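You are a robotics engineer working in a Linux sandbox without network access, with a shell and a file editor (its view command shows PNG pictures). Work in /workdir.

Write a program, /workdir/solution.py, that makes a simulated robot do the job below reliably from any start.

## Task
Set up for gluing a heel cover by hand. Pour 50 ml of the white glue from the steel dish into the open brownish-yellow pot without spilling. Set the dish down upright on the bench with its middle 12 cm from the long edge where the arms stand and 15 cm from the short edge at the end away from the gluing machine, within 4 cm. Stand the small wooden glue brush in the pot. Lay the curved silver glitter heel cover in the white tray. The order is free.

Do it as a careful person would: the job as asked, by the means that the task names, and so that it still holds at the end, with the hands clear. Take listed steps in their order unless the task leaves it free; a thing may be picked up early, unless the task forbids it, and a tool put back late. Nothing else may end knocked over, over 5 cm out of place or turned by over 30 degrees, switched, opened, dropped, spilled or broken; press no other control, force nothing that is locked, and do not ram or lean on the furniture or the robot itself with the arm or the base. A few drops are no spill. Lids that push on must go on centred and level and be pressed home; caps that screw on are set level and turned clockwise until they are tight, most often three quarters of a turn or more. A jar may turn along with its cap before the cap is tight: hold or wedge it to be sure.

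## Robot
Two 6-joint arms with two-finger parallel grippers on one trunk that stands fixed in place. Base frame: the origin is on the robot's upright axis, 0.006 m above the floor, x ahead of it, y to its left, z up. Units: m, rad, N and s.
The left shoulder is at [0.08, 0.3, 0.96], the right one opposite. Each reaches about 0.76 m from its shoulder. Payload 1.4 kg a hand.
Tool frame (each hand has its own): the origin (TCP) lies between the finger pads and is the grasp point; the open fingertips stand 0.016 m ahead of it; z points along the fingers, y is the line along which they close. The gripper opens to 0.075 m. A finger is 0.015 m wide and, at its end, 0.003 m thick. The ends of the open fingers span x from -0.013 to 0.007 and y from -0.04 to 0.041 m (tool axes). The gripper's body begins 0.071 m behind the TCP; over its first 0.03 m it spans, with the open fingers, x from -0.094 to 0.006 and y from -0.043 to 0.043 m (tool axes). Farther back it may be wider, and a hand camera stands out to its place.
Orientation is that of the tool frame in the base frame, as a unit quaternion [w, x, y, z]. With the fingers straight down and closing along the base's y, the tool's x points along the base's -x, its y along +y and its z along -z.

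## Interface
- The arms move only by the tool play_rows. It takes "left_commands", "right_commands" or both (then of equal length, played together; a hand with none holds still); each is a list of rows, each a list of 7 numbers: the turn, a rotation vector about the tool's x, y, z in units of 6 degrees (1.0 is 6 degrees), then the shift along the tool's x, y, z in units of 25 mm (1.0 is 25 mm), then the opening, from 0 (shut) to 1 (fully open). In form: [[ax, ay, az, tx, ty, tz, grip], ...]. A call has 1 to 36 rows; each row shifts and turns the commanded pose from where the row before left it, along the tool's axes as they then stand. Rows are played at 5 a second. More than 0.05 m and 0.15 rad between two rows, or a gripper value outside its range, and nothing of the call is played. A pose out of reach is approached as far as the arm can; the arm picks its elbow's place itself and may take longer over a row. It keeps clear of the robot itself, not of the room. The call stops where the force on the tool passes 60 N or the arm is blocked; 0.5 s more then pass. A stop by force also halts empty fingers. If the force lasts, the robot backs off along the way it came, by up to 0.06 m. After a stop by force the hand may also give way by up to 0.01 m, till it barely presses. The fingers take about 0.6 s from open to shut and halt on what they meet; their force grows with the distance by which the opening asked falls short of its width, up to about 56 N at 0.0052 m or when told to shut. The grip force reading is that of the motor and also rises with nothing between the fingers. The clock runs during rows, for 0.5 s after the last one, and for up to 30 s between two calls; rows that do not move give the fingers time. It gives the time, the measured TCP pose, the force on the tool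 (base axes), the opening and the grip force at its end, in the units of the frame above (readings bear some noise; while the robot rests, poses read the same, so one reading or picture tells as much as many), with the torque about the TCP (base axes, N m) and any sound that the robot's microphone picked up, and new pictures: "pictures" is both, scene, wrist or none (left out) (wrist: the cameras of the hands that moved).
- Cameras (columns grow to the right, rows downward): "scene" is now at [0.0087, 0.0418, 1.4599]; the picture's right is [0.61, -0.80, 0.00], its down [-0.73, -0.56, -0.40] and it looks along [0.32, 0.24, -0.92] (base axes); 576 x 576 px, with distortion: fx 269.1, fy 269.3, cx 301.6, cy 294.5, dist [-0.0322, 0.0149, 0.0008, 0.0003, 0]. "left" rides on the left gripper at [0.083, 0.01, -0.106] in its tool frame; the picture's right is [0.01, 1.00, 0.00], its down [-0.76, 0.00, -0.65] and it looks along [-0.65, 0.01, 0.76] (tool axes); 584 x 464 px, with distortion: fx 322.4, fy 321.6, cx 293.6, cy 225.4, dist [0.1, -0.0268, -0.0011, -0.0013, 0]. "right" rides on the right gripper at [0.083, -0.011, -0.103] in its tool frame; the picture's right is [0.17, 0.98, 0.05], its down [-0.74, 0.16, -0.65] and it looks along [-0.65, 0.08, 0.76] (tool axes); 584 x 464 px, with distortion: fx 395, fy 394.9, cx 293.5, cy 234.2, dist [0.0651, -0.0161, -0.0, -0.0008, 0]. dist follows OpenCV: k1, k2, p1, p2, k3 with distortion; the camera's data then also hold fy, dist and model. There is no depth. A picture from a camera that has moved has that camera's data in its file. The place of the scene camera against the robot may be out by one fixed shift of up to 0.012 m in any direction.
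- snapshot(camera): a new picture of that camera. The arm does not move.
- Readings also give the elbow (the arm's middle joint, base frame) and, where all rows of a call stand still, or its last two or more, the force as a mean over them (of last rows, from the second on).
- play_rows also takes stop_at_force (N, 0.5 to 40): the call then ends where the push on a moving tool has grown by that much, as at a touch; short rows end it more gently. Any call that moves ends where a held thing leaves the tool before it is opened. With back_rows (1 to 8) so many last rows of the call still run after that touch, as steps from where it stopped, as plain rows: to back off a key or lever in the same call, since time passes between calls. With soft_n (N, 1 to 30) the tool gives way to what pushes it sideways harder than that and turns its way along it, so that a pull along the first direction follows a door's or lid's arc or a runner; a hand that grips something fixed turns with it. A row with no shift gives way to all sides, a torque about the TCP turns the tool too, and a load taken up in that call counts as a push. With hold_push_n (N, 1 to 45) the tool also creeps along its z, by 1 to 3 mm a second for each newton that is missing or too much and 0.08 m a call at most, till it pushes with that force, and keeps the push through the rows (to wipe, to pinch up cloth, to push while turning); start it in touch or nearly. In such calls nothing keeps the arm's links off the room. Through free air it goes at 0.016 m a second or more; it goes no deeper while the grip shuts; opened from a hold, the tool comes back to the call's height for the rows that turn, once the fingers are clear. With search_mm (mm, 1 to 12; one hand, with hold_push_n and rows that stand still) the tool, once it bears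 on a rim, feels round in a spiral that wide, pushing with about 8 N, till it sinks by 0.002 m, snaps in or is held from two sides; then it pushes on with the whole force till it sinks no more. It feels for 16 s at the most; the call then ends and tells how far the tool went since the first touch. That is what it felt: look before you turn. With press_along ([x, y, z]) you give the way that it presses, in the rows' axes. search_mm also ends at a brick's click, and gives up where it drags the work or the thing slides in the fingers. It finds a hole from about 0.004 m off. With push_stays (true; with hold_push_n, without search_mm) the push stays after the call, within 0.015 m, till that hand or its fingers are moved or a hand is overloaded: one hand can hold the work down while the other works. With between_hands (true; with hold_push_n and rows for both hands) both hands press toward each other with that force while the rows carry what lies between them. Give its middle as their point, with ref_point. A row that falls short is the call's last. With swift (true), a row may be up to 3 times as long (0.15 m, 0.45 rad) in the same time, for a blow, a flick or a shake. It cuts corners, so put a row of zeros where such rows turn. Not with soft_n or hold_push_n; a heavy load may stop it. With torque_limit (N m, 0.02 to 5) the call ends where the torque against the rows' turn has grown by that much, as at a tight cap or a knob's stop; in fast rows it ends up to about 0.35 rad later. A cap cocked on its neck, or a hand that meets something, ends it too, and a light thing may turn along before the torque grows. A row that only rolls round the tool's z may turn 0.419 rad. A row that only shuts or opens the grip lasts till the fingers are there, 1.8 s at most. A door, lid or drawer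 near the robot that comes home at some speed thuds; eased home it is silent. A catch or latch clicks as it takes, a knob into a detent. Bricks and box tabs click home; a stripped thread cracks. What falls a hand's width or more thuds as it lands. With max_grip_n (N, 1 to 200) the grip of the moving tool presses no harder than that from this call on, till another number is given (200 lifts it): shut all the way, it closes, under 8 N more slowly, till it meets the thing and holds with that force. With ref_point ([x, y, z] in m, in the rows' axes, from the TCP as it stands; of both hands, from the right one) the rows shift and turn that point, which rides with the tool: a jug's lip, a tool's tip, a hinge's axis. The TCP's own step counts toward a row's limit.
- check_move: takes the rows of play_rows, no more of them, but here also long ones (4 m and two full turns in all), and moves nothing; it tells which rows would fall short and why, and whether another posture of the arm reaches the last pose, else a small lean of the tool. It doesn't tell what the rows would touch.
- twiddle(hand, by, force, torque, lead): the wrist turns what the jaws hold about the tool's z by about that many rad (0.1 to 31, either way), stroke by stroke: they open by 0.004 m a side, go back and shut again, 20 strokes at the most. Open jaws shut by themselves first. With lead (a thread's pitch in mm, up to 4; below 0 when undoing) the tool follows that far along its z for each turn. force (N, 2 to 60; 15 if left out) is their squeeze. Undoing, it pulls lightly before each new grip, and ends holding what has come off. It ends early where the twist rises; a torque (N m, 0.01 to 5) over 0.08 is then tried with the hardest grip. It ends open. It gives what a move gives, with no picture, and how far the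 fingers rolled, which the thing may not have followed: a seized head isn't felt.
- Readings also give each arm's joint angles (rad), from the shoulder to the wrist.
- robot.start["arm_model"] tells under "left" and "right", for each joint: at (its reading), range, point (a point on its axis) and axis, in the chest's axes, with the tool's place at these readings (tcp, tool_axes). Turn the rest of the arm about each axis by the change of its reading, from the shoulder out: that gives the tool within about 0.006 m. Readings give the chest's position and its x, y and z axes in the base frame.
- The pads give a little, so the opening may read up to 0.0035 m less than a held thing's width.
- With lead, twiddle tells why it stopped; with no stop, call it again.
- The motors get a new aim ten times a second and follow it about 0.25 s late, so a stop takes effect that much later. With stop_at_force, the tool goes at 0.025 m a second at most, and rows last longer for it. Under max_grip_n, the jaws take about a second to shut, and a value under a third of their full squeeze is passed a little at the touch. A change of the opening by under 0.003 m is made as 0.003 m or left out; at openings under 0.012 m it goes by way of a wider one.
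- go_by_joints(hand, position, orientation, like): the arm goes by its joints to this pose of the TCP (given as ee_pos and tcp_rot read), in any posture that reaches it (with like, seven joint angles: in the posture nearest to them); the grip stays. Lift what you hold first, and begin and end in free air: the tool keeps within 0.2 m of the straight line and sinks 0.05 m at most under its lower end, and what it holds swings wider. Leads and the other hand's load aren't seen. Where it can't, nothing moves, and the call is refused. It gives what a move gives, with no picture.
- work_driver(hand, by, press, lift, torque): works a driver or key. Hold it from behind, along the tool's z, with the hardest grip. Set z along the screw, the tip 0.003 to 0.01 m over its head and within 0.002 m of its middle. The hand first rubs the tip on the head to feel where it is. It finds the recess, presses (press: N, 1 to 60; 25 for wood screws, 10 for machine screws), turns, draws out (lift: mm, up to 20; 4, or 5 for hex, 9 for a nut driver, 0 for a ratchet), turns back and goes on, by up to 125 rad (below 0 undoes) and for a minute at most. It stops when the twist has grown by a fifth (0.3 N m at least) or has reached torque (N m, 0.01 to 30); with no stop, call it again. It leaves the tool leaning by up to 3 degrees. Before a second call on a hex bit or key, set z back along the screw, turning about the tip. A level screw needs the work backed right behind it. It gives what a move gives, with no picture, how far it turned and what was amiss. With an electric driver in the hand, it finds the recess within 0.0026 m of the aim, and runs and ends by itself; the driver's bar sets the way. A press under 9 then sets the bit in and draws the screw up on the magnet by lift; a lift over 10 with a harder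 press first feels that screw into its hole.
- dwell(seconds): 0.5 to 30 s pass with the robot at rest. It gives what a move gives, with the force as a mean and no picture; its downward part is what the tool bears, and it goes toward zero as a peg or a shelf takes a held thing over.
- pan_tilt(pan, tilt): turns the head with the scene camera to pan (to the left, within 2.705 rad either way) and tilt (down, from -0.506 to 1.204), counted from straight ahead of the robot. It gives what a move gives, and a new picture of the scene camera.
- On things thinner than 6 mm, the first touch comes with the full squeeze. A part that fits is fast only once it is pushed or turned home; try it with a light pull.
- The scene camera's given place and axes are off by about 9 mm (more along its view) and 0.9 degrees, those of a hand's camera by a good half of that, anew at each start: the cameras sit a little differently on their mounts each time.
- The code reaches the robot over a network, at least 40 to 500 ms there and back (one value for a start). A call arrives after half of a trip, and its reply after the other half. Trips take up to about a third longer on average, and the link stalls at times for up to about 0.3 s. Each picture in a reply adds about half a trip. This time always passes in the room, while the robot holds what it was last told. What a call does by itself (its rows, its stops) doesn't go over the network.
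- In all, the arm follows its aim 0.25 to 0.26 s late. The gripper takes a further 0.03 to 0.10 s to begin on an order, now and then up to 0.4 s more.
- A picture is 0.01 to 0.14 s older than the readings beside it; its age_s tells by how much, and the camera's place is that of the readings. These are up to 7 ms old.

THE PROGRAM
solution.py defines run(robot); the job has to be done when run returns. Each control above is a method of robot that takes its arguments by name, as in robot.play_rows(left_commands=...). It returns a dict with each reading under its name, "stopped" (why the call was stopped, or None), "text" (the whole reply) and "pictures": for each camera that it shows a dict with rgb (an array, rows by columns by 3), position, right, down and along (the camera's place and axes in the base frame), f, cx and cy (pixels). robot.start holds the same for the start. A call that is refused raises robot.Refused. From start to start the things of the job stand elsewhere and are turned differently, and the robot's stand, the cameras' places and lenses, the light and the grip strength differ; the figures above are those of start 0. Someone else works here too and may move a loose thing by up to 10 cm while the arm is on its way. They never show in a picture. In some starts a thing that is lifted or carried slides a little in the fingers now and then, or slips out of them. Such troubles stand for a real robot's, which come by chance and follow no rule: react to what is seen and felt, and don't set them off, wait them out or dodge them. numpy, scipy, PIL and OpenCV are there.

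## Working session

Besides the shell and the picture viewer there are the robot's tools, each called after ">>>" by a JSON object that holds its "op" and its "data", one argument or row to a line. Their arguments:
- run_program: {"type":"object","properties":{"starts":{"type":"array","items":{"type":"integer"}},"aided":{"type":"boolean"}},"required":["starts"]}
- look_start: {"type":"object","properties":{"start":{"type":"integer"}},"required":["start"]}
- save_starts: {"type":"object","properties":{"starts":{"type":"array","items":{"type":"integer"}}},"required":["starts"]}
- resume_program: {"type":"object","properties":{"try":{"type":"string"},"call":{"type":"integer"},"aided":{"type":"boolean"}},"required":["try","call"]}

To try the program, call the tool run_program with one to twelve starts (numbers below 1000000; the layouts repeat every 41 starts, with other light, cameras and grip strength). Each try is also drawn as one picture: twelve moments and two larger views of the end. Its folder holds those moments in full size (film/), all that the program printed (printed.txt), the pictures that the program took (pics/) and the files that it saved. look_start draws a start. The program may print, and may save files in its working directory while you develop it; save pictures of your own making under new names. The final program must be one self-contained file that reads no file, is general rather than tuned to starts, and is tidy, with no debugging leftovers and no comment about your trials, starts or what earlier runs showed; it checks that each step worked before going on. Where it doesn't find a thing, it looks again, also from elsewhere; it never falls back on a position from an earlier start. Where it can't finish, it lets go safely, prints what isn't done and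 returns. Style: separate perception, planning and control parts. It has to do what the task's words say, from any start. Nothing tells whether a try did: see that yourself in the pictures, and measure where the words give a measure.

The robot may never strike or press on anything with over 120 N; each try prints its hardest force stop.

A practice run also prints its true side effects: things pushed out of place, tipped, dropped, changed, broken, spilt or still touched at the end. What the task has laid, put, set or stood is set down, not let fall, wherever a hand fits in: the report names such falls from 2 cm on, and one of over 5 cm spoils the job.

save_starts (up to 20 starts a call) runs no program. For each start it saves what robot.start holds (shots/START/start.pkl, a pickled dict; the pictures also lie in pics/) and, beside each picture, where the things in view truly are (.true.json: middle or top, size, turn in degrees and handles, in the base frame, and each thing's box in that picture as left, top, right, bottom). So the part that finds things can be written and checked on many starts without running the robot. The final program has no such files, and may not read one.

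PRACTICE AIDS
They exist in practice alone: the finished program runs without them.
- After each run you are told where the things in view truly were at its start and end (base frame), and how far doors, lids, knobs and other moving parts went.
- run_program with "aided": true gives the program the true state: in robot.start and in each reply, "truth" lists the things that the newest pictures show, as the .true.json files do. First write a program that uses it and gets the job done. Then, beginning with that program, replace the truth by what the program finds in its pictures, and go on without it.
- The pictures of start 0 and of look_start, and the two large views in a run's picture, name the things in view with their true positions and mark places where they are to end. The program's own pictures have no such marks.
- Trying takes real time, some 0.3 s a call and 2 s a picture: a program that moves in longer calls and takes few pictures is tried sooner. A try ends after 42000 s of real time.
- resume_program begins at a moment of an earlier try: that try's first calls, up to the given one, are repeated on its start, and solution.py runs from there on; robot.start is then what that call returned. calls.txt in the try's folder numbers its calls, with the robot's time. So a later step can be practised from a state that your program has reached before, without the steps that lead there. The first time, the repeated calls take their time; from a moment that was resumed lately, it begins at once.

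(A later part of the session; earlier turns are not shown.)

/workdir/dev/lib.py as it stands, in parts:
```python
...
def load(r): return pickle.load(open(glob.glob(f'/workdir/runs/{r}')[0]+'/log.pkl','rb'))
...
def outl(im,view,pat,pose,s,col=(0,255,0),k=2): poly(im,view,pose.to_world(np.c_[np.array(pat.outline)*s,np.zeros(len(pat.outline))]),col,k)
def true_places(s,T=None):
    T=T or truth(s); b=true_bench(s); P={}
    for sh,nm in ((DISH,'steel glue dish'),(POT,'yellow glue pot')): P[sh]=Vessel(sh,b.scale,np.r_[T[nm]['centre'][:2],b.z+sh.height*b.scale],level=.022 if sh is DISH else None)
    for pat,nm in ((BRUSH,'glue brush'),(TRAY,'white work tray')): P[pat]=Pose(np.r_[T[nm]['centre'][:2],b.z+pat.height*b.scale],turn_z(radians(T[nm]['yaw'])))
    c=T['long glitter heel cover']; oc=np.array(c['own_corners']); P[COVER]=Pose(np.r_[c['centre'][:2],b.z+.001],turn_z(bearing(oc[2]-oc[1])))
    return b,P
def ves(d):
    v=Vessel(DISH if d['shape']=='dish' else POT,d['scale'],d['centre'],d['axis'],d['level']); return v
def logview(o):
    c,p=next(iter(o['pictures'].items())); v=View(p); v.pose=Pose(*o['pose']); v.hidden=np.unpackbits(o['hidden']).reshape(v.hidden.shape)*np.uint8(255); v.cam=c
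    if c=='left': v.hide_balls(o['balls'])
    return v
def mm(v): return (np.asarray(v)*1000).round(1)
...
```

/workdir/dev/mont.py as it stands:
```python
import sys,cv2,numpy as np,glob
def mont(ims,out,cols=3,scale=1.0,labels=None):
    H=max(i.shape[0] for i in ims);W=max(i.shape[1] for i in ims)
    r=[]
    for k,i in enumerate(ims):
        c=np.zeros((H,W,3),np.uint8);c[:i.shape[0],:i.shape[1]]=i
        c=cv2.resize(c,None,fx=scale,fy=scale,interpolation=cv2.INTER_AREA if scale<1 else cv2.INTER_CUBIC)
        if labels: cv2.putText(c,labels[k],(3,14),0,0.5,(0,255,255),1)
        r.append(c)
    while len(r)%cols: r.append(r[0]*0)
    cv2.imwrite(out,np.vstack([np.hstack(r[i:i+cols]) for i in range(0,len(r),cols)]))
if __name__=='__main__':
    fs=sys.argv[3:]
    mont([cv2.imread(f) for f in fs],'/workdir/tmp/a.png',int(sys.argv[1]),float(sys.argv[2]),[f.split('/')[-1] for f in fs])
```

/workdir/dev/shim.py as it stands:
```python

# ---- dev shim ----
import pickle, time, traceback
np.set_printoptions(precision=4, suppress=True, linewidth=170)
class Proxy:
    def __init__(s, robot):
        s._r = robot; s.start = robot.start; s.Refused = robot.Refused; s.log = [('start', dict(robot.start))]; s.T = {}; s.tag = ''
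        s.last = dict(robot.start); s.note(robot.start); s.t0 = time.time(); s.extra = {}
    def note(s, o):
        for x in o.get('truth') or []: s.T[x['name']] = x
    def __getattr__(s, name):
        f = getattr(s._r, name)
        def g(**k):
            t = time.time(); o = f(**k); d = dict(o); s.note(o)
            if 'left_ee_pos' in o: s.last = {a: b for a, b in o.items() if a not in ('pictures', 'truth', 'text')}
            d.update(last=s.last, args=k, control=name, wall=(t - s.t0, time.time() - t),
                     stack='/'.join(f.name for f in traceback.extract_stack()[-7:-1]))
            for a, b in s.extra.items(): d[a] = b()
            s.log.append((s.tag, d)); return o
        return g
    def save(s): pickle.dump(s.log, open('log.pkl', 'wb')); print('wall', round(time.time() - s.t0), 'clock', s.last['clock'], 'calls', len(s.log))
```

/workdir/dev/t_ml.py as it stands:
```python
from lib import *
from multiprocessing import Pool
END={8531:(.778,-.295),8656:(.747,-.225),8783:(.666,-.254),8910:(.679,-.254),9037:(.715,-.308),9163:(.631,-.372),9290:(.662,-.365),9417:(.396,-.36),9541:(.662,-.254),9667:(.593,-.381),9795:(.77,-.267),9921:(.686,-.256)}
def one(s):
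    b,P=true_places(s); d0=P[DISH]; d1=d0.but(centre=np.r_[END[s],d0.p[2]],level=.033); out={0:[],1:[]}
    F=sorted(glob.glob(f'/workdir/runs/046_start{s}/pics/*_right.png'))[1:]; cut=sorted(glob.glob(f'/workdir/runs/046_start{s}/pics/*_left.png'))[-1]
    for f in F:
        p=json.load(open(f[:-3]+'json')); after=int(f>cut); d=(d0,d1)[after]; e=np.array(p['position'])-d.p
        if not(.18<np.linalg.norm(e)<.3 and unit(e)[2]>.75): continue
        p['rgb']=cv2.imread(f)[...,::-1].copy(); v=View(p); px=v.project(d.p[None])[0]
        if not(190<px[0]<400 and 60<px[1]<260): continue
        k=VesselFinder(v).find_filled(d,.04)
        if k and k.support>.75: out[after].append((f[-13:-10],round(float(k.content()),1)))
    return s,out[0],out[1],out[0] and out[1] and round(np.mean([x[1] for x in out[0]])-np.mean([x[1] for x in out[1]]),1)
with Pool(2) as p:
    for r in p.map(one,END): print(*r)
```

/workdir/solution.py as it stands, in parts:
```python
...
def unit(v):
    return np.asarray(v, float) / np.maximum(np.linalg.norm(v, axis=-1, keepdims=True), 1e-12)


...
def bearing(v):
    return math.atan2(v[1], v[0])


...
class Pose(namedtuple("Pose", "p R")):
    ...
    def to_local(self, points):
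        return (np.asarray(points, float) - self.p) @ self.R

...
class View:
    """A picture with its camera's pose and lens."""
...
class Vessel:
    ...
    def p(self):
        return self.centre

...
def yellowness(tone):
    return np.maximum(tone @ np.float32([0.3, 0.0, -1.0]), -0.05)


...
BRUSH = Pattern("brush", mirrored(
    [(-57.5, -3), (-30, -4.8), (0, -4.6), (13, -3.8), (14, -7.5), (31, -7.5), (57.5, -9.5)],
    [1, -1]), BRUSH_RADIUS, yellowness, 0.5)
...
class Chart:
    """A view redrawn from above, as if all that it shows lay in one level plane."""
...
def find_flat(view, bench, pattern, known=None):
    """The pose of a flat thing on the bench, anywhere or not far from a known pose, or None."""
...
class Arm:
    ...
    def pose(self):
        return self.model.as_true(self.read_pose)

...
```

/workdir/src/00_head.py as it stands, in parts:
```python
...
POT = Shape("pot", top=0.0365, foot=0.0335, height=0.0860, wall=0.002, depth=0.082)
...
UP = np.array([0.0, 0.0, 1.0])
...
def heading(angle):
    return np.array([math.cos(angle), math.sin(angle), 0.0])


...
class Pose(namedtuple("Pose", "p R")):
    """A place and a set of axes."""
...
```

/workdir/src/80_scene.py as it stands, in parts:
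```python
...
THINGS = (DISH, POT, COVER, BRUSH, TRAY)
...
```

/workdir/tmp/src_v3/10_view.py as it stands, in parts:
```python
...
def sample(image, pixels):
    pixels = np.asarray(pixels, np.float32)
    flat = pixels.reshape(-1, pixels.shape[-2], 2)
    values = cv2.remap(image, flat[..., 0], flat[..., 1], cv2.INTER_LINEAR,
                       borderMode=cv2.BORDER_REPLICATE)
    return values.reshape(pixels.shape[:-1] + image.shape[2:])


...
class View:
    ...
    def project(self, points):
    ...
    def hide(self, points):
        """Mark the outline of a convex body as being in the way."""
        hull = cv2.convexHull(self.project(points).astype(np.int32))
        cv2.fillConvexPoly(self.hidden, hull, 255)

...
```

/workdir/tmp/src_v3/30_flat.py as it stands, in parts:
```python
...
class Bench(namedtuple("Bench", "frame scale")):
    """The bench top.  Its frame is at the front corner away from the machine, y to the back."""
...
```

```bash
cd /workdir && cat src/10_view.py | head -130; sed -n 1262,1372p solution.py
```

```text
# =============================================================================
# Perception
# =============================================================================
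def sample(image, pixels):
    pixels = np.asarray(pixels, np.float32)
    flat = pixels.reshape(-1, pixels.shape[-2], 2)
    values = cv2.remap(image, flat[..., 0], flat[..., 1], cv2.INTER_LINEAR,
                       borderMode=cv2.BORDER_REPLICATE)
    return values.reshape(pixels.shape[:-1] + image.shape[2:])


def blur(image, sigma):
    return cv2.GaussianBlur(np.asarray(image, np.float32), (0, 0), sigma)


def disc(radius):
    size = 2 * int(round(radius)) + 1
    return cv2.getStructuringElement(cv2.MORPH_ELLIPSE, (size, size))


def morph(mask, operation, radius):
    return cv2.morphologyEx(mask.astype(np.uint8), operation, disc(radius)) > 0


def blobs(mask, least):
    """The connected parts of a mask with at least so many cells, largest first."""
    count, labels, stats, _ = cv2.connectedComponentsWithStats(mask.astype(np.uint8))
    order = sorted(range(1, count), key=lambda i: -stats[i, cv2.CC_STAT_AREA])
    return [labels == i for i in order if stats[i, cv2.CC_STAT_AREA] >= least]


def tones(rgb):
    """Lightness, redness and blueness as logarithms, so a colour cast is an offset."""
    log = np.log(np.asarray(rgb, np.float32) + 6)
    return np.stack([log[..., 1], log[..., 0] - log[..., 1], log[..., 2] - log[..., 1]], -1)


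class View:
    """A picture with its camera's pose and lens."""

    def __init__(self, picture):
        self.rgb = np.ascontiguousarray(picture["rgb"], np.uint8)
        left, _, right = np.linalg.svd(np.array([picture[k] for k in ("right", "down", "along")]).T)
        self.pose = Pose(np.array(picture["position"], float), left @ right)
        self.lens = np.array([[picture["f"], 0, picture["cx"]],
                              [0, picture.get("fy", picture["f"]), picture["cy"]], [0, 0, 1.0]])
        self.dist = np.array(picture.get("dist", np.zeros(5)), float)
        self.hidden = np.zeros(self.rgb.shape[:2], np.uint8)    # where the robot is in the way

    def project(self, points):
        local = self.pose.to_local(points)
        depth = np.maximum(local[..., 2], 1e-3)
        x, y = local[..., 0] / depth, local[..., 1] / depth
        k1, k2, p1, p2, k3 = self.dist
        square = x * x + y * y
        r2 = np.minimum(square, 3.5)
        gain = 1 + r2 * (k1 + r2 * (k2 + r2 * k3))
        near = square < 3.5
        u = x * gain + near * (2 * p1 * x * y + p2 * (r2 + 2 * x * x))
        v = y * gain + near * (p1 * (r2 + 2 * y * y) + 2 * p2 * x * y)
        pixels = np.stack([u, v], -1) * np.diag(self.lens)[:2] + self.lens[:2, 2]
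        return np.clip(pixels, -5000, 5000)

    def rays(self, pixels):
        flat = cv2.undistortPoints(np.asarray(pixels, float).reshape(-1, 1, 2), self.lens, self.dist)
        return unit(np.c_[flat[:, 0], np.ones(len(flat))] @ self.pose.R.T)

    def shows(self, pixels):
        """Whether pixels lie in the picture and not behind the robot."""
        size = np.array(self.rgb.shape[1::-1])
        inside = ((pixels > 2) & (pixels < size - 3)).all(-1)
        return inside & (sample(self.hidden, pixels) == 0)

    def hide(self, points):
        """Mark the outline of a convex body as being in the way."""
        hull = cv2.convexHull(self.project(points).astype(np.int32))
        cv2.fillConvexPoly(self.hidden, hull, 255)

    def hide_balls(self, balls):
        corners = unit(np.array([c for c in itertools.product((-1, 0, 1), repeat=3) if any(c)]))
        for ball in balls:
            if self.pose.to_local(ball[:3])[2] > ball[3]:
                self.hide(ball[:3] + corners * ball[3])

    def at_height(self, point, z):
        """Where the line of sight through a point meets the height z."""
        ray = point - self.pose.p
        return self.pose.p + ray * (z - self.pose.p[2]) / ray[2]


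# ---- the fingertips ---------------------------------------------------------
TIP_AHEAD = 0.016
TIP_CORNER = np.array([0.004, 0.0018, TIP_AHEAD])   # in tool axes, beyond half the opening
FINGER_EDGE = np.array([(-2.4, 16), (-2.6, 6), (-1.2, 0), (1.2, 0), (4.4, 6), (7.6, 12),
                        (10.2, 16), (16, 24), (-2.4, 24)]) * 1e-3


def find_fingertip(view, tool, opening, side):
    """The pixel at which one finger ends, or None."""
    cell = 0.00025
    corner = TIP_CORNER * [1, side, 1] + [0, side * opening / 2, 0]
    across, back = np.meshgrid(np.arange(-120, 120) * cell, np.arange(-90, 150) * cell)
    grid = corner + across[..., None] * [0, side, 0] + back[..., None] * unit([-0.82, 0, -0.57])
    pixels = view.project(tool.to_world(grid))
    light = np.log(blur(sample(view.rgb, pixels).max(2), 1.2) + 8)
    slope = [cv2.Sobel(light, -1, 1, 0), cv2.Sobel(light, -1, 0, 1)]
    slope = [s / (np.hypot(*slope) + 0.25) for s in slope]
    finger = np.ones((70, 100), np.float32)
    cv2.fillPoly(finger, [np.round(FINGER_EDGE / cell + [50, 10]).astype(np.int32)], 0.0)
    edge = [cv2.Sobel(blur(finger, 1.2), -1, 1, 0), cv2.Sobel(blur(finger, 1.2), -1, 0, 1)]
    match = sum(cv2.matchTemplate(s, e, cv2.TM_CCORR) for s, e in zip(slope, edge))
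    row, column = np.add(np.unravel_index(match.argmax(), match.shape), (10, 50))
    # From inside the finger, follow the dark run outward until it ends.
    row, column = row + 40, column + 5
    dark = np.median(light[row - 4:row + 12, column - 4:column + 4])
    bright = np.percentile(light[max(row - 65, 0):row - 42, column - 20:column + 10], 30)
    if bright - dark < 0.25:
        return None
    body = morph(light < math.log((math.exp(dark) + math.exp(bright)) / 2), cv2.MORPH_OPEN, 3)
    body[row + 12:], body[:, :column - 30], body[:, column + 35:] = False, False, False
    part = next((b for b in blobs(body, 200) if b[row:row + 12, column].any()), None)
    if part is None:
        return None
    rows, columns = np.nonzero(part)
    end = rows < rows.min() + 4
    if np.ptp(columns[rows < rows.min() + 12]) > 30 or abs(rows.min() + 40 - row) > 28:
        return None
    return pixels[rows.min(), int(round(columns[end].mean()))]


                options.append(CoverPlan(cost + laying[0], grasp, flip, pitch))
    return cheapest(options)


# The brush is taken near its handle's end, if it can be with the fingers slanted toward its head.
BRUSH_OPENING = 0.026
BRUSH_LIFT = 0.07
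BRUSH_OVER_RIM = 0.025
REGRASP_COST = 1.0

BrushPlan = namedtuple("BrushPlan", "cost grasp stopover")      # with a stopover it is laid down and taken anew


def brush_load(in_hand, scale):
    return as_balls(in_hand.to_world(np.outer([-0.4, 0, 0.22, 0.42], [BRUSH_LENGTH * scale, 0, 0])), 0.011)


def brush_hold(scale, flip, slant, from_end):
    """The tool's pose in the frame of the brush."""
    axes = turn_y(-slant) @ turn_z(flip) @ FINGERS_DOWN
    tips = [from_end - BRUSH_LENGTH * scale / 2, 0, -BRUSH_RADIUS]
    return Pose(tips - axes @ [0.001 - 0.006 * axes[2, 0], 0, TIP_AHEAD], axes)


def plan_standing(model, room, pot, in_hand, least_slack=0.06):
    """The cost and tool pose for standing the held brush in the pot, or None."""
    options = []
    floor = pot.centre - UP * POT.depth * pot.scale
    slants = [(0.0, 0.0)] + list(itertools.product((0.15, 0.28), np.arange(8) * math.pi / 4))
    for drop, (slant, side), spin in itertools.product((0.002, 0.009), slants, np.arange(40) * math.pi / 20):
        cost = 40 * drop + abs(slant - 0.15)
        if cost > cost_of(cheapest(options)):
            continue
        axes = turn(heading(side) * slant) @ turn_z(spin) @ turn_y(math.pi / 2)
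        middle = floor + UP * (drop - axes[2, 0] * BRUSH_LENGTH * pot.scale / 2) - axes[:, 0] * FLAT * 0.02
        tool = Pose(middle, axes) @ in_hand.inverse()
        above = over_rim(tool, pot)
        if all(model.slack(pose) > least_slack for pose in (tool, above)):
            gap = min(room.clearance(model.balls(pose, BRUSH_OPENING)) for pose in (tool, above))
            slack = min(map(model.slack, (tool, above)))
            if gap > 0.002:
                options.append((cost + 3 * tightness(gap, 0.014) + tightness(slack, 0.3), tool))
    return cheapest(options)


def over_rim(release, pot):
    return release.raised(pot.height + BRUSH_OVER_RIM)


def plan_glance(model, room, above, load):
    """A pose beside one over the pot, so that the fingers don't hide the pot."""
    ahead = unit(above.R[:, 2] * FLAT)
    poses = [above.shifted(turn_z(way) @ ahead * by) for way, by in ((2.0, 0.08), (-2.0, 0.08), (math.pi, 0.1))]
    return next((pose for pose in poses if reaches(model, pose) and free_gap(model, room, pose, 0.01, load) > 0.012),
                above)


def cost_at_brush(model, room, tool):
    """What it costs to have the fingers round the lying brush; infinite if they can't be."""
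    if not (reaches(model, tool.raised(0.04), tool.raised(-0.015)) and lifted(model, room, tool, BRUSH_LIFT)):
        return math.inf
    gap = min(room.clearance(model.balls(tool.raised(z), BRUSH_OPENING)) for z in (0, 0.04))
    return 3 * tightness(gap, 0.012) if gap > 0.002 else math.inf


def plan_stopover(model, room, brush, holds):
    """How to lay the brush where one of the holds, given with their costs, can be had, or None."""
    bench, grasps, best = room.bench, [], None
    for from_end, flip, slant, lean in itertools.product((0.05, 0.02), (0, math.pi), np.arange(-4, 5) * 0.2,
                                                         np.arange(-3, 4) * 0.13):
        grasp = brush @ Pose(np.zeros(3), turn_x(lean)) @ brush_hold(bench.scale, flip, slant, from_end)
        grasps.append((cost_at_brush(model, room, grasp) + 2 * abs(lean) + 0.3 * abs(slant), grasp))
    grasps = ranked(grasps)[:8]
    for x, y, way in itertools.product(np.arange(-0.6, -0.25, 0.05), (0.07, 0.11, 0.15), np.arange(-4, 5) * 0.4):
        spot = bench.frame.to_world([x, y, BRUSH_RADIUS])
        laid = Pose(spot, turn_z(model.outward(spot) + way))
        if room.clearance(brush_load(laid.raised(0.026), bench.scale)) < 0.018:
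            continue
        onward = min(cost + cost_at_brush(model, room, laid @ hold) for cost, hold in holds)
        for cost, grasp in grasps:
            cost += onward + apart(spot, brush.p) + REGRASP_COST
            if cost < cost_of(best):
                stopover = laid @ brush.inverse() @ grasp
                best = cheapest([best, BrushPlan(cost + cost_at_brush(model, room, stopover), grasp, stopover)])
    return best


def plan_brush(model, room, brush, pot):
    """How to take the brush to the pot, or None.  The room is without the brush.

    If it can be, the hand's camera ends up above the fingers, where it sees the pot.
    """
    return plan_brush_with(model, room, brush, pot, 0.0) or plan_brush_with(model, room, brush, pot, math.pi)


def plan_brush_with(model, room, brush, pot, flip):
    holds, options = [], []
    for from_end, slant in itertools.product((0.024, 0.016), np.arange(-1, 5) * 0.2):
        hold = brush_hold(pot.scale, flip, slant, from_end)
        standing = plan_standing(model, room, pot, hold.inverse(), least_slack=0.14)
        if standing:
            holds.append((standing[0] + 0.5 * abs(slant - 0.6) + 100 * (0.024 - from_end), hold))
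    for (cost, hold), lean in itertools.product(holds, np.arange(-2, 3) * 0.14):
        grasp = brush @ Pose(np.zeros(3), turn_x(lean)) @ hold
        options.append(BrushPlan(cost + 2 * abs(lean) + cost_at_brush(model, room, grasp), grasp, None))
    if cost_of(cheapest(options)) > cost_of(cheapest(holds)) + REGRASP_COST:
        options.append(plan_stopover(model, room, brush, ranked(holds)[:4]))
    return cheapest(options)


# The dish is held by its wall, above the glue, and tipped over the far side of its rim.
```

```bash
cd /workdir && cp solution.py tmp/final_v5.py && cd dev && export OMP_NUM_THREADS=1 && cat > t_x.py <<'E'
from lib import *
s=10131
b,P=true_places(s); print(b.z,b.scale,P[BRUSH].p)
orig=Chart.match; S=[]
def m(self,*a,**k):
    o=orig(self,*a,**k); S.append((o,self)); return o
Chart.match=m
ims=[]
for n in (196,199,205,210,213,223,226):
    f=f'/workdir/runs/050_start{s}/pics/{n}_right.png'; p=json.load(open(f[:-3]+'json')); p['rgb']=cv2.imread(f)[...,::-1].copy(); v=View(p)
    S.clear(); r=find_flat(v,b,BRUSH,P[BRUSH]); e=v.pose.p-P[BRUSH].p
    print(n,'elev',round(np.degrees(np.arcsin(unit(e)[2]))),'d',round(np.linalg.norm(e),3),r is not None,[(round(o.score,2),round(o.size,2),mm(P[BRUSH].to_local(o.pose.p)).tolist(),round(np.degrees(bearing(P[BRUSH].R.T@o.pose.R[:,0])))) for o,_ in S])
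    im=cv2.resize(v.rgb[...,::-1],None,fx=2,fy=2)
    outl(im,v,BRUSH,P[BRUSH],b.scale,(255,0,0))
    for (o,c),col in zip(S,((0,255,0),(0,0,255))): outl(im,v,BRUSH,o.pose,b.scale*o.size,col)
    y=np.clip(yellowness(c.tone)*400+40,0,255).astype(np.uint8)
    if n in (205,210,213,226): ims.append(np.vstack([cv2.resize(im[100:620,320:840],(360,360)),cv2.resize(cv2.cvtColor(y[70:-70,70:-70],cv2.COLOR_GRAY2BGR),(360,360))]))
cv2.imwrite('/workdir/tmp/a.png',np.hstack(ims))
E
python t_x.py
sed -i 's/^END=.*/END={10005:(.635,-.306),10131:(.642,-.399),10257:(.694,-.381),10384:(.722,-.29),10511:(.721,-.272),10638:(.712,-.394),10764:(.356,-.41),10891:(.706,-.248),11018:(.665,-.244),11144:(.648,-.313),11270:(.662,-.409),11396:(.647,-.325)}/; s/046_/050_/g' t_ml.py && python t_ml.py
```

```text
0.778 1.0242424242424242 [ 0.443  -0.224   0.7831]
196 elev 27 d 0.188 True [(np.float64(0.71), np.float64(1.01), [2.3, 8.9, 0.0], 2), (np.float64(0.71), np.float64(1.01), [2.3, 8.9, 0.0], 2)]
199 elev 32 d 0.197 True [(np.float64(0.74), np.float64(0.97), [-0.2, 10.0, 0.0], 1), (np.float64(0.74), np.float64(0.97), [-0.2, 10.0, 0.0], 1)]
205 elev 64 d 0.247 True [(np.float64(0.74), np.float64(1.05), [-1.7, 25.9, 0.0], 2), (np.float64(0.74), np.float64(1.05), [-1.6, 25.9, 0.0], 2)]
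210 elev 27 d 0.188 True [(np.float64(0.72), np.float64(1.01), [2.6, 9.0, 0.0], 1), (np.float64(0.72), np.float64(1.01), [2.6, 9.0, 0.0], 1)]
213 elev 32 d 0.197 True [(np.float64(0.74), np.float64(0.97), [-0.5, 10.4, 0.0], 1), (np.float64(0.74), np.float64(0.97), [-0.5, 10.4, 0.0], 1)]
223 elev 28 d 0.188 True [(np.float64(0.75), np.float64(1.04), [0.6, 8.2, 0.0], 2), (np.float64(0.75), np.float64(1.04), [0.6, 8.2, 0.0], 2)]
226 elev 32 d 0.197 True [(np.float64(0.74), np.float64(1.03), [0.0, 9.5, 0.0], 2), (np.float64(0.74), np.float64(1.03), [0.0, 9.5, 0.0], 2)]
10005 [('008', 79.8), ('091', 79.9)] [('179', 31.2), ('181', 33.0)] 47.7
10131 [('009', 92.6), ('073', 89.3)] [('172', 39.9), ('174', 41.2)] 50.4
10257 [('008', 97.8), ('093', 97.6)] [('193', 51.9), ('195', 52.2)] 45.6
10384 [('008', 72.6), ('076', 71.3)] [('164', 20.5), ('167', 21.9)] 50.7
10511 [('010', 70.8), ('102', 70.5)] [('192', 23.5), ('194', 25.3)] 46.3
10638 [('009', 75.5), ('274', 77.9)] [('364', 30.3), ('366', 28.7)] 47.2
10764 [('008', 74.9), ('096', 75.9)] [('185', 26.4), ('188', 26.9)] 48.8
10891 [('009', 80.9), ('103', 80.0)] [('202', 30.8), ('204', 32.7)] 48.7
11018 [('008', 75.9), ('100', 74.8)] [('185', 24.2), ('187', 25.3)] 50.6
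11144 [('008', 82.9), ('099', 82.9)] [('198', 34.5), ('201', 35.5)] 47.9
11270 [('008', 83.4), ('103', 81.8)] [('195', 35.4), ('197', 36.9)] 46.4
11396 [('009', 80.5), ('079', 79.2)] [('170', 28.6), ('172', 30.3)] 50.4
```

View /workdir/tmp/a.png

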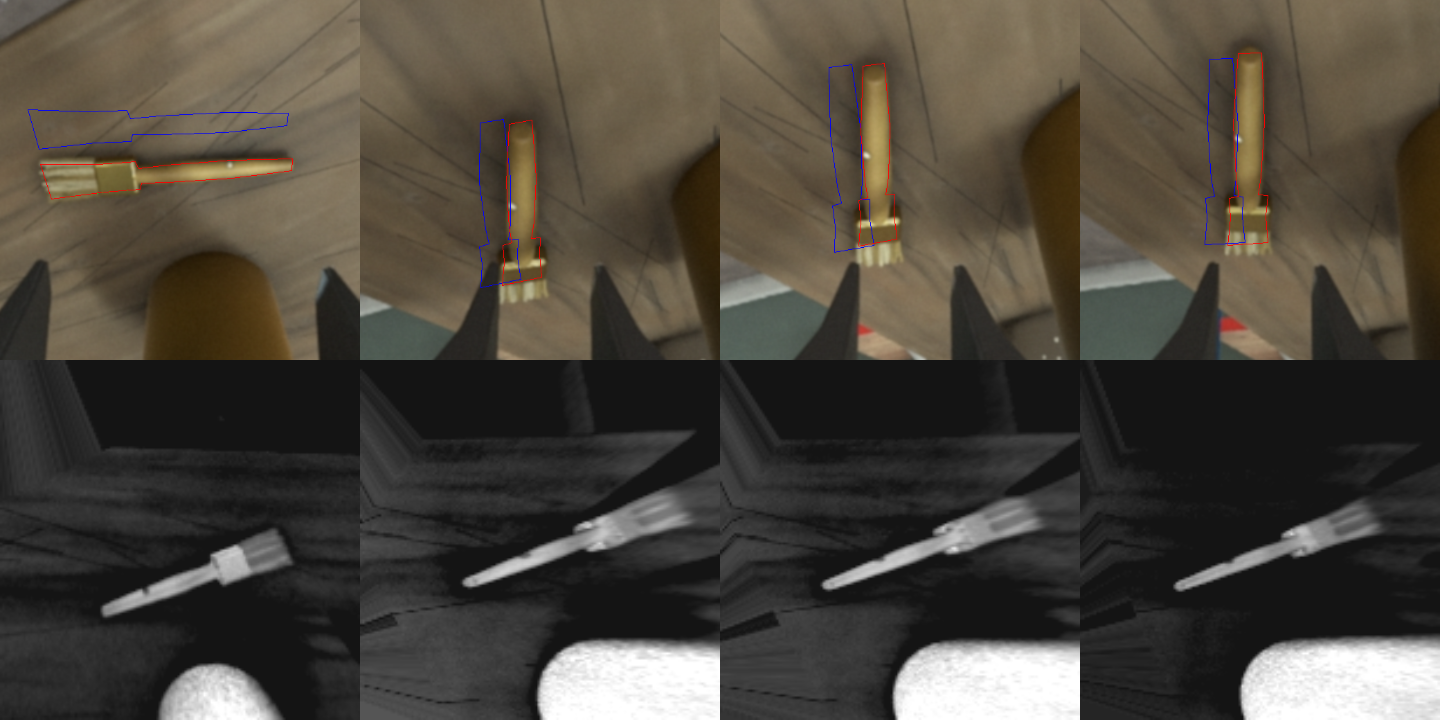

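```bash
cd /workdir && dev/build.sh shim.py trace.py && cat dev/tr.sh && grep -n "class ArmModel" -A75 src/40_kin.py
```

```text
2489 solution.py
#!/bin/bash
awk -v a=$2 -v b=$3 '{n=substr($0,2,3)+0} n>=a&&n<=b' /workdir/runs/$1/trace.txt | sed 's/err None//' | cut -c1-${4:-150}
65:class ArmModel:
66-    """An arm's reach and bulk, and what has been learnt about the errors of its readings."""
67-
68-    # Sections of a finger: z, x from, x to, thickness.
69-    FINGER = np.array([(0.016, -0.001, 0.007, 0.003), (-0.010, -0.016, 0.003, 0.012),
70-                       (-0.040, -0.042, -0.004, 0.028), (-0.071, -0.075, -0.011, 0.044)])
71-    # Balls (tool axes) that the robot itself keeps off its trunk.
72-    GUARDED = np.array([(0.082, 0.0, -0.121, 0.026), (-0.044, 0.0, -0.168, 0.034)] + [
73-        (x, side * y, z, 0.023) for side in (-1, 1)
74-        for x, y, z in ((-0.078, 0.044, -0.06), (-0.007, 0.044, -0.053), (-0.005, 0.028, -0.008))])
75-
76-    def __init__(self, kinematics, camera):
77-        self.kinematics = kinematics
78-        self.mount = camera.pose            # the hand camera in the tool's frame, as given
79-        top = camera.rays([camera.lens[0, 2], 12])[0]
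80-        self.sight_limit = math.atan2(-top[0], top[2])      # the picture's top, from the tool's z
81-        self.camera_shift = np.zeros(3)     # the error of that place
82-        self.droop = np.zeros(3)            # read against true orientation, in the arm's plane
83-        self.offset = np.zeros(3)           # true against read position
84-        self.berth = 0.0                    # kept from the trunk, beyond what the robot keeps
85-
86-    def error(self, tool):
87-        swing = bearing(tool.to_world(self.kinematics.wrist) - self.kinematics.base)
88-        return turn(turn_z(swing) @ self.droop)
89-
90-    def as_read(self, tool):
91-        return Pose(tool.p - self.offset, self.error(tool.shifted(-self.offset)) @ tool.R)
92-
93-    def as_true(self, tool):
94-        return Pose(tool.p + self.offset, self.error(tool).T @ tool.R)
95-
96-    def learn_upright(self, tool, seen_up):
97-        """Correct the droop from how a plumb line appears with the tool at this pose."""
98-        swing = bearing(tool.to_world(self.kinematics.wrist) - self.kinematics.base)
99-        self.droop = self.droop + turn_z(-swing) @ turn_vector(turn_onto(UP, seen_up))
100-
101-    def camera(self, tool):
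102-        return tool @ self.mount.shifted(self.camera_shift)
103-
104-    def slack(self, tool):
105-        """The joints' slack, or the way left to the trunk (a decimetre for a radian) if that is less."""
106-        read = self.as_read(tool)
107-        gap = (box_distance(read.to_world(self.GUARDED[:, :3]), TRUNK) - self.GUARDED[:, 3]).min()
108-        return min(self.kinematics.slack(read), (gap - self.berth) / 0.1)
109-
110-    def outward(self, point):
111-        return bearing(point - self.kinematics.base)
112-
113-    def hand_hulls(self, opening, margin=0.002):
114-        """Convex parts that cover the fingers and the gripper's body (tool axes)."""
115-        hulls = [np.array(list(itertools.product((-0.094, 0.012), (-0.09, 0.09), (-0.064, -0.10))))]
116-        for side in (-1, 1):
117-            for pair in zip(self.FINGER, self.FINGER[1:]):
118-                hulls.append(np.array([(x, side * (opening / 2 + y), z + margin) for z, a, b, thick in pair
119-                                       for x in (a - margin, b + margin) for y in (-margin, thick + margin)]))
120-        return hulls
121-
122-    def hand_balls(self, opening):
123-        """Balls (x, y, z, radius in tool axes) that cover the hand but for the fingers' ends."""
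124-        balls = [(-0.044, 0, -0.125, 0.036), (*(self.mount.p - self.mount.R[:, 2] * 0.01), 0.026),
125-                 (0.035, 0, -0.105, 0.018)]
126-        for side in (-1, 1):
127-            balls += [(-0.014, side * (opening / 2 + 0.008), -0.026, 0.014),
128-                      (-0.032, side * (opening / 2 + 0.018), -0.055, 0.023)]
129-            balls += [(x, side * 0.028, -0.087, 0.021) for x in (-0.078, -0.044, -0.010)]
130-        return np.array(balls)
131-
132-    def balls(self, tool, opening):
133-        """Balls that cover the hand and the arm (base frame)."""
134-        hand = self.hand_balls(opening)
135-        hand[:, :3] = tool.to_world(hand[:, :3])
136-        angles = self.kinematics.angles(self.as_read(tool))
137-        if angles is None:
138-            return hand
139-        shoulder, elbow, pitch, wrist = self.kinematics.joints(angles)
140-        arm = np.vstack([np.linspace(shoulder, elbow, 6)[3:], np.linspace(elbow, pitch, 6)[1:], [wrist]])
```

>>> {"op": "run_program", "data": {
  "starts": [10131],
  "aided": true
}}

```text
start 10131: the program ran to its end; ended at 418 s after 232 calls; force stops 0; side effects: none; picture: runs/051_start10131/film.png
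truly, at the start (base frame, m): steel glue dish middle [0.618, -0.305, 0.799], turned -5.0 degrees; yellow glue pot middle [0.52, -0.183, 0.821], turned -47.0 degrees; bench back strip top [0.286, 0.058, 0.778], turned 129.0 degrees; glue brush middle [0.443, -0.224, 0.783], turned -73.0 degrees; long glitter heel cover middle [0.382, -0.076, 0.778], its own corners [[0.418, -0.057, 0.778], [0.397, -0.002, 0.778], [0.325, -0.126, 0.778], [0.382, -0.117, 0.778]], 100% lying open; white work tray middle [0.284, 0.058, 0.793], turned 110.0 degrees; batch card middle [0.355, 0.27, 0.787], turned 138.0 degrees; glued block of batch cards middle [0.355, 0.264, 0.783], turned 131.0 degrees; tally sheet middle [0.455, 0.367, 0.791], its own corners [[0.568, 0.366, 0.791], [0.493, 0.474, 0.791], [0.341, 0.369, 0.791], [0.416, 0.261, 0.791]], 100% lying open; tally book middle [0.468, 0.376, 0.785], turned 125.0 degrees; rubber stamp middle [0.42, 0.173, 0.819], turned 162.0 degrees; yellow pull ring middle [0.379, 0.435, 0.78], turned 137.0 degrees; glue pot lid middle [0.386, 0.506, 0.782], turned 129.0 degrees; large shoe heel middle [0.561, 0.148, 0.79], turned 13.0 degrees; large shoe heel middle [0.646, 0.334, 0.804], turned 105.0 degrees; medium shoe heel middle [0.621, 0.403, 0.789], turned 49.0 degrees
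truly, at the end (base frame, m): steel glue dish middle [0.64, -0.387, 0.799], turned 17.0 degrees; yellow glue pot middle [0.52, -0.183, 0.821], turned -47.0 degrees; bench back strip top [0.286, 0.058, 0.778], turned 129.0 degrees; glue brush middle [0.443, -0.224, 0.783], turned -73.0 degrees; long glitter heel cover middle [0.27, 0.076, 0.785], its own corners [[0.284, 0.104, 0.783], [0.235, 0.134, 0.782], [0.263, 0.009, 0.782], [0.296, 0.057, 0.782]], 100% lying open; white work tray middle [0.278, 0.07, 0.793], turned 110.0 degrees; yellow pull ring middle [0.379, 0.435, 0.78], turned 137.0 degrees; glue pot lid middle [0.386, 0.506, 0.782], turned 129.0 degrees; tally sheet middle [0.455, 0.367, 0.791], its own corners [[0.568, 0.366, 0.791], [0.493, 0.474, 0.791], [0.341, 0.369, 0.791], [0.416, 0.261, 0.791]], 100% lying open; wooden mallet middle [0.306, 0.564, 0.832], turned -170.0 degrees; tally book middle [0.468, 0.376, 0.785], turned 125.0 degrees; batch card middle [0.355, 0.27, 0.787], turned 138.0 degrees; glued block of batch cards middle [0.355, 0.264, 0.783], turned 131.0 degrees; tangle of rubber bands middle [0.257, 0.567, 0.798], turned 144.0 degrees; tangle of rubber bands middle [0.294, 0.616, 0.798], turned 144.0 degrees; bundle of maroon heel covers middle [0.412, 0.612, 0.781], turned 133.0 degrees
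[  7   20.0] scale 1.0536 true 1.0242 head [-2.7  3.7  3.5] cam [[0.7, -2.2, 2.6]] goal [ 0.652  -0.3915  0.7799]
Done: laying the heel cover in the tray.
[135  236.9] poured 50.0
[156  277.9] poured stock 51.5
Done: pouring 50 ml of glue into the pot without spilling.
Done: setting the dish down by the bench's corner.
[170  301.2] RECOVER Moved('the brush is not where it was')
[182  322.6] RECOVER Moved('the brush is not where it was')
[194  344.9] RECOVER Moved('the brush is not where it was')
[206  367.6] RECOVER Moved('the brush is not where it was')
[218  390.2] RECOVER Moved('the brush is not where it was')
[230  412.4] RECOVER Moved('the brush is not where it was')
Not done: standing the brush in the pot: the brush is not where it was.
wall 1322 clock 418.1 calls 233
```

```bash
cd /workdir && cp tmp/final_v5.py solution.py && dev/tr.sh 051_start10131 0 75 170 | grep -v "set_grip\|press_evenly" | head -50; echo ...; dev/tr.sh 051_start10131 150 196 170
```

```text
[  0    0.0] ===== finding the bench, the dish and the pot
[  3    6.6] note dish [ 0.633 -0.298  0.798] d 0.93 sup 0.97 lev 22.7 ml 94.5 shore 0.48 err [14.8  6.5 -1.1] 
[  3    6.6] note pot [ 0.532 -0.177  0.821] d 0.8 sup 1.00 err [12.   6.4 -0.1] 
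[  3    6.6] note heel cover [ 0.399 -0.076  0.777] d 0.79 yaw -120  1.01/0.44 1.02/0.84 err [17.4 -0.4 -0.5] 
[  3    6.6] note brush [ 0.457 -0.22   0.782] d 0.83 yaw -73  1.02/0.84 1.00/0.67 err [13.6  3.9 -1.4] 
[  3    6.6] note tray [0.291 0.063 0.792] d 0.72 yaw -70  1.00/0.67 1.02/0.83 err [ 6.7  4.6 -0.5] 
[  5   16.3] note dish [ 0.607 -0.288  0.812] d 0.4 sup 1.00 lev 23.4 ml 89.8 shore 0.79 err [-10.6  16.5  13.2] [-2.4 -6.6]
[  7   20.0] note dish [ 0.628 -0.295  0.806] d 0.23 sup 0.93 lev 22.7 ml 94.6 shore 0.65 err [10.1 10.2  6.7] [-2.1 -6.8]
[  7   20.0] scale 1.0536 true 1.0242 head [-2.7  3.7  3.5] cam [[0.7, -2.2, 2.6]] goal [ 0.652  -0.3915  0.7799]
[  7   20.0] ===== laying the heel cover in the tray
[  7   20.0] plan_cover (0.26, 10, False) 0.0s
[  7   20.0] plan_cover (0.28, 10, False) 0.0s
[  9   24.8] note tray [0.268 0.089 0.797] d 0.34 yaw -69  1.00/0.86 0.99/0.60 err [-15.8  30.6   3.5] 
[  9   24.8] cover share 0.03
[ 11   27.8] note heel cover [ 0.388 -0.062  0.781] d 0.27 yaw -119  1.01/0.78 1.01/0.78 err [ 5.5 14.4  3. ] 
[ 11   27.8] plan_cover (0.04, 0, False) 0.0s
[ 15   33.8] note heel cover [ 0.388 -0.068  0.781] d 0.17 yaw -119  1.01/0.82 1.01/0.82 err [5.5 7.6 3. ] 
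[ 19   38.2] note heel cover [ 0.388 -0.069  0.781] d 0.17 yaw -119  1.01/0.82 1.01/0.82 err [5.9 7.  3. ] 
[ 25   47.5] touch_down True right lag [-0.9  0.5  4.8] z 20.1 Fz 1.9 M -0.0 g 59.9 0.1
[ 25   47.5] landed [ 0.  0. -3.] [[0.7, -2.2, 2.6], [0.6, -2.3, 3.1], [0.6, -1.9, 2.5]]
[ 43   76.8] note tray [0.271 0.083 0.797] d 0.18 yaw -69  0.98/0.86 0.98/0.86 err [-13.5  25.4   3.5] 
[ 47   81.1] note tray [0.273 0.082 0.797] d 0.18 yaw -70  0.98/0.86 0.98/0.86 err [-11.3  23.9   3.5] 
[ 56   94.2] touch_down True right lag [0.  1.6 7.4] z 25.5 Fz 1.9 M 0.01 g 2.4 18.0
[ 67  108.3] note tray [0.26  0.1   0.797] d 0.34 yaw -69  0.99/0.86 0.99/0.86 err [-17.8  29.8   3.5] 
[ 67  108.3] cover share 0.28
[ 67  108.3] ===== pouring 50 ml of glue into the pot without spilling
[ 69  114.3] note dish [ 0.618 -0.308  0.799] d 0.21 sup 0.90 lev 22.9 ml 98.3 shore 0.73 err [-0.  -3.   0.2] [-1.9 -7.5]
[ 71  120.7] note pot [ 0.529 -0.166  0.821] d 0.23 sup 0.88 err [ 9.4 17.3  0.1] [-1.3 -5.5]
[ 74  130.5] note pot [ 0.511 -0.211  0.829] d 0.45 sup 0.98 err [ -8.8 -28.4   7.6] [ 2.4 -0.1]
...
[151  265.4] set_grip None right lag [ 0.9 -0.5  5.3] z 43.9 Fz -0.3 M -0.01 g 28.1 0.1
[156  277.9] note dish [ 0.649 -0.378  0.804] d 0.21 sup 0.99 lev 31.1 ml 45.3 shore 0.98 err [8.5 8.9 4.6] [-1.9 -7.4]
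[156  277.9] poured stock 51.5
[156  277.9] ===== setting the dish down by the bench's corner
[158  280.6] note dish [ 0.646 -0.378  0.805] d 0.2 sup 0.97 lev 31.0 ml 46.0 shore 0.96 err [6.5 9.3 5.8] [-1.9 -7.1]
[158  280.6] ===== standing the brush in the pot
[160  284.4] note pot [ 0.529 -0.167  0.822] d 0.23 sup 0.75 err [ 9.  15.8  1.2] [-0.5 -6.1]
[162  288.1] note brush [ 0.448 -0.22   0.785] d 0.24 yaw -72  0.98/0.78 0.98/0.78 err [4.5 4.3 2.2] 
[162  288.1] plan_brush (0.45, 35, False) 1.3s
[166  296.4] not seen brush
[170  301.2] not seen brush
[170  301.2] !! home_in Moved the brush is not where it was
[170  301.2] RECOVER Moved('the brush is not where it was')
[171  303.6] ===== standing the brush in the pot
[173  308.0] note pot [ 0.531 -0.167  0.821] d 0.24 sup 0.78 err [11.4 15.7  0.2] [-0.5 -6.1]
[175  311.2] note brush [ 0.447 -0.22   0.785] d 0.25 yaw -71  0.98/0.78 0.98/0.78 err [3.6 3.8 2.2] 
[175  311.2] plan_brush (0.35, 34, False) 1.1s
[179  319.0] not seen brush
[182  322.6] not seen brush
[182  322.6] !! home_in Moved the brush is not where it was
[182  322.6] RECOVER Moved('the brush is not where it was')
[183  325.1] ===== standing the brush in the pot
[185  329.3] note pot [ 0.532 -0.168  0.82 ] d 0.24 sup 0.76 err [12.4 15.5 -0.9] [-0.9 -5.7]
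[187  332.8] note brush [ 0.448 -0.219  0.785] d 0.25 yaw -72  0.98/0.78 0.98/0.78 err [4.8 4.7 2.2] 
[187  332.8] plan_brush (0.45, 34, False) 1.4s
[191  341.2] not seen brush
[194  344.9] not seen brush
[194  344.9] !! home_in Moved the brush is not where it was
[194  344.9] RECOVER Moved('the brush is not where it was')
[195  347.4] ===== standing the brush in the pot
```

```bash
cd /workdir/dev && export OMP_NUM_THREADS=1 && cat > t_x.py <<'E'
from lib import *
L=load('051*10131'); N={t.name:t for t in THINGS}
orig=Chart.match; S=[]
def m(self,*a,**k):
    o=orig(self,*a,**k); S.append((o,self)); return o
Chart.match=m
ims=[]
for i in (162,166,170,179,182):
    o=L[i][1]; v=logview(o); b=Bench(Pose(*o['bench'][0]),o['bench'][1]); K=Pose(*o['places']['brush'])
    S.clear(); r=find_flat(v,b,BRUSH,K); e=v.pose.p-K.p
    print(i,'elev',round(np.degrees(np.arcsin(unit(e)[2]))),'d',round(np.linalg.norm(e),3),r is not None,[(round(float(o.score),2),round(float(o.size),2),mm(K.to_local(o.pose.p)).tolist(),round(np.degrees(bearing(K.R.T@o.pose.R[:,0])))) for o,_ in S])
    im=cv2.resize(v.rgb[...,::-1],None,fx=2,fy=2); im[cv2.resize(v.hidden,None,fx=2,fy=2)>0,1]+=40
    outl(im,v,BRUSH,K,b.scale,(255,0,0))
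    for (o,c),col in zip(S,((0,255,0),(0,0,255))): outl(im,v,BRUSH,o.pose,b.scale*o.size,col)
    y=cv2.cvtColor(np.clip(yellowness(c.tone)*400+40,0,255).astype(np.uint8),cv2.COLOR_GRAY2BGR); y[~c.shown,1]+=40
    if i>162: ims.append(np.vstack([cv2.resize(im[100:620,320:840],(360,360)),cv2.resize(y[70:-70,70:-70],(360,360))]))
cv2.imwrite('/workdir/tmp/a.png',np.hstack(ims))
E
python t_x.py
```

```text
162 elev 65 d 0.245 True [(0.78, 0.98, [1.3, -7.0, 0.1], 1), (0.78, 0.98, [1.3, -7.0, 0.1], 1)]
166 elev 25 d 0.181 False [(0.37, 1.0, [-7.6, 126.2, 0.0], -133), (0.0, 1.0, [4.4, -5.8, 0.0], 0)]
170 elev 31 d 0.192 False [(0.38, 1.02, [-13.5, 121.8, 0.0], 44), (0.0, 1.0, [-10.4, 15.8, 0.0], 0)]
179 elev 26 d 0.182 False [(0.35, 1.01, [-15.9, 116.4, 0.0], 36), (0.0, 1.0, [-8.3, -10.6, 0.0], -5)]
182 elev 31 d 0.191 False [(0.33, 0.99, [-17.0, 115.6, 0.0], 40), (0.0, 1.0, [-4.8, -3.2, 0.0], -3)]
```

View /workdir/tmp/a.png

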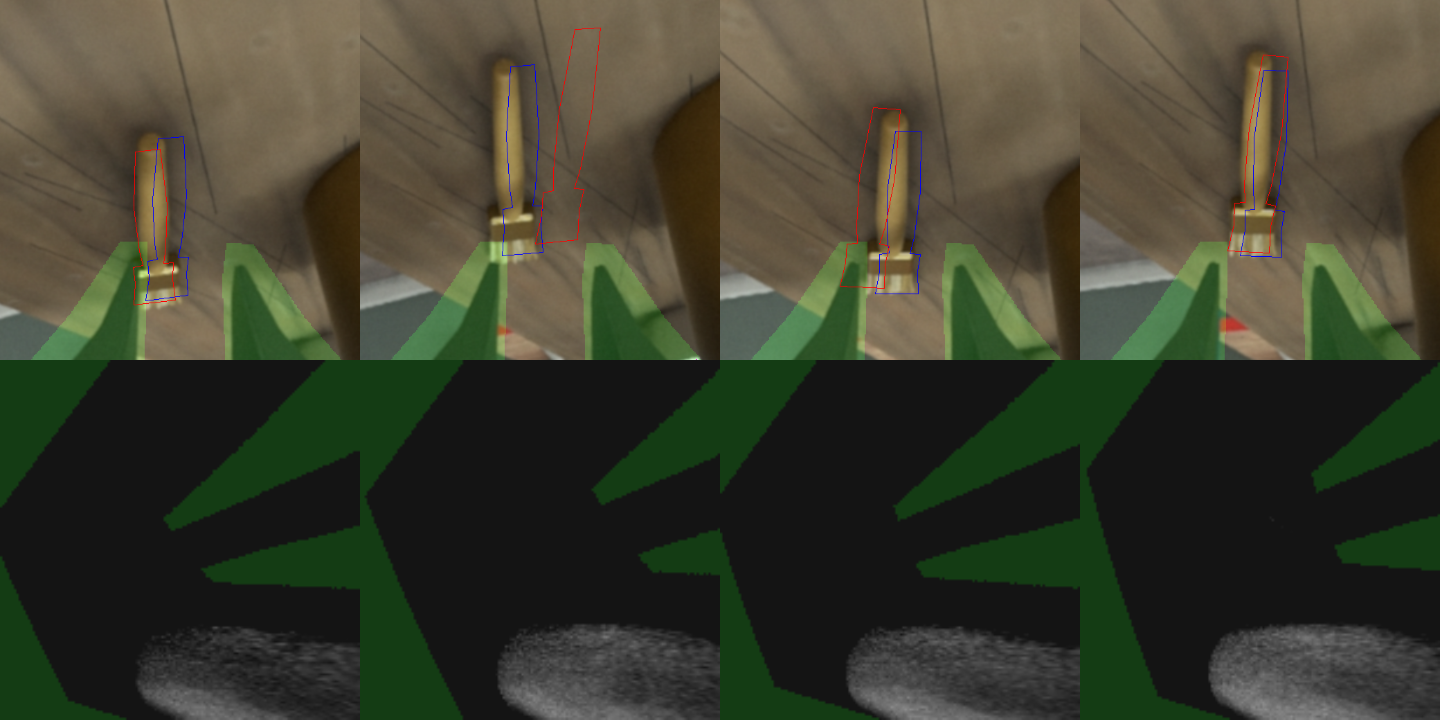

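```bash
cd /workdir/dev && export OMP_NUM_THREADS=1 && ls ../runs/*/log.pkl | wc -l && nproc && cat > t_y.py <<'E'
from lib import *
from multiprocessing import Pool
def one(f):
    try: L=pickle.load(open(f,'rb'))
    except Exception: return []
    out=[]
    for i,(tag,o) in enumerate(L):
        if not(o.get('bench') and 'pose' in o and o.get('pictures') and 'places' in o and 'balls' in o): continue
        try:
            v=logview(o); b=Bench(Pose(*o['bench'][0]),o['bench'][1])
            c=Chart(v,b.frame,(-1.1,0),(0.01,b.strip-.01),0.004)
            pot=ves(o['places']['pot'])
        except Exception: continue
        ring=np.array([pot.centre+heading(a)*POT.top*pot.scale*k-UP*z*pot.height for a in np.arange(12)*.52 for z,k in ((-.3,1.6),(1,1.6))])
        h=v.hidden.copy(); v.hidden=h*0; v.hide(ring); near=sample(v.hidden,v.project(c.points))>0
        ring=np.array([pot.centre+heading(a)*POT.top*pot.scale*k-UP*z*pot.height for a in np.arange(12)*.52 for z,k in ((0,.8),(1,.8))])
        v.hidden=h*0; v.hide(ring); on=sample(v.hidden,v.project(c.points))>0
        w=c.tone[...,1]-c.tone[...,2]; a=w[c.shown&~near]; p=w[c.shown&on]
        if len(a)>300: out.append((f.split('/')[-2],i,v.cam,*np.percentile(a,[10,62,90]),*(np.percentile(p,[25,50,75]) if len(p)>150 else [np.nan]*3),len(p)/(len(a)+len(p))))
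    return out
F=sorted(glob.glob('/workdir/runs/0[2-5]*/log.pkl'))
with Pool(2) as p: R=sum(p.map(one,F),[])
pickle.dump(R,open('/workdir/tmp/warm.pkl','wb'))
print(len(F),len({r[0] for r in R}),len(R))
for cam in ('scene','right','left'):
    A=np.array([r[3:] for r in R if r[2]==cam]); print(cam,len(A))
    for k,n in enumerate(['wood10','wood62','wood90','pot25','pot50','pot75','share']): print('  ',n,np.nanpercentile(A[:,k],[0,1,10,50,90,99,100]).round(2))
    B=A[A[:,6]>.25]; print('  big',len(B),len(B) and np.percentile(B[:,3],[0,5,50]).round(2),len(B) and np.percentile(B[:,4],[0,5,50]).round(2))
E
time python t_y.py
```

```text
131
1
97 97 3540
scene 30
   wood10 [-0.04 -0.04 -0.03  0.01  0.1   0.18  0.19]
   wood62 [0.18 0.18 0.19 0.27 0.39 0.48 0.49]
   wood90 [0.2  0.2  0.21 0.29 0.43 0.51 0.52]
   pot25 [0.23 0.24 0.37 0.7  1.06 1.15 1.16]
   pot50 [0.39 0.42 0.59 0.88 1.16 1.3  1.31]
   pot75 [0.4  0.49 0.83 0.99 1.33 1.65 1.71]
   share [0.02 0.02 0.04 0.04 0.05 0.05 0.05]
  big 0 0 0
right 2716
   wood10 [-0.3  -0.24 -0.09  0.06  0.29  0.39  0.45]
   wood62 [-0.12  0.07  0.18  0.3   0.41  0.47  0.5 ]
   wood90 [0.02 0.15 0.22 0.34 0.46 0.51 1.5 ]
   pot25 [-0.1  -0.04  0.09  0.75  1.09  1.29  1.43]
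   pot50 [-0.01  0.11  0.31  0.95  1.24  1.47  1.78]
   pot75 [0.17 0.27 0.48 1.09 1.44 1.76 2.  ]
   share [0.   0.   0.   0.01 0.15 0.45 0.62]
  big 83 [0.46 0.58 0.88] [0.6  0.69 0.97]
left 794
   wood10 [-0.35 -0.18 -0.08  0.03  0.15  0.29  0.44]
   wood62 [0.13 0.14 0.19 0.31 0.43 0.52 0.52]
   wood90 [0.15 0.18 0.22 0.34 0.45 0.55 0.58]
   pot25 [-0.1  -0.06  0.03  0.22  1.08  1.26  1.38]
   pot50 [0.02 0.07 0.19 0.58 1.26 1.46 1.6 ]
   pot75 [0.45 0.71 0.82 1.06 1.44 1.65 2.03]
   share [0.   0.   0.05 0.06 0.08 0.24 0.41]
  big 8 [0.74 0.75 0.95] [0.86 0.87 1.06]
real	0m19.107s
user	0m21.442s
sys	0m3.064s
```

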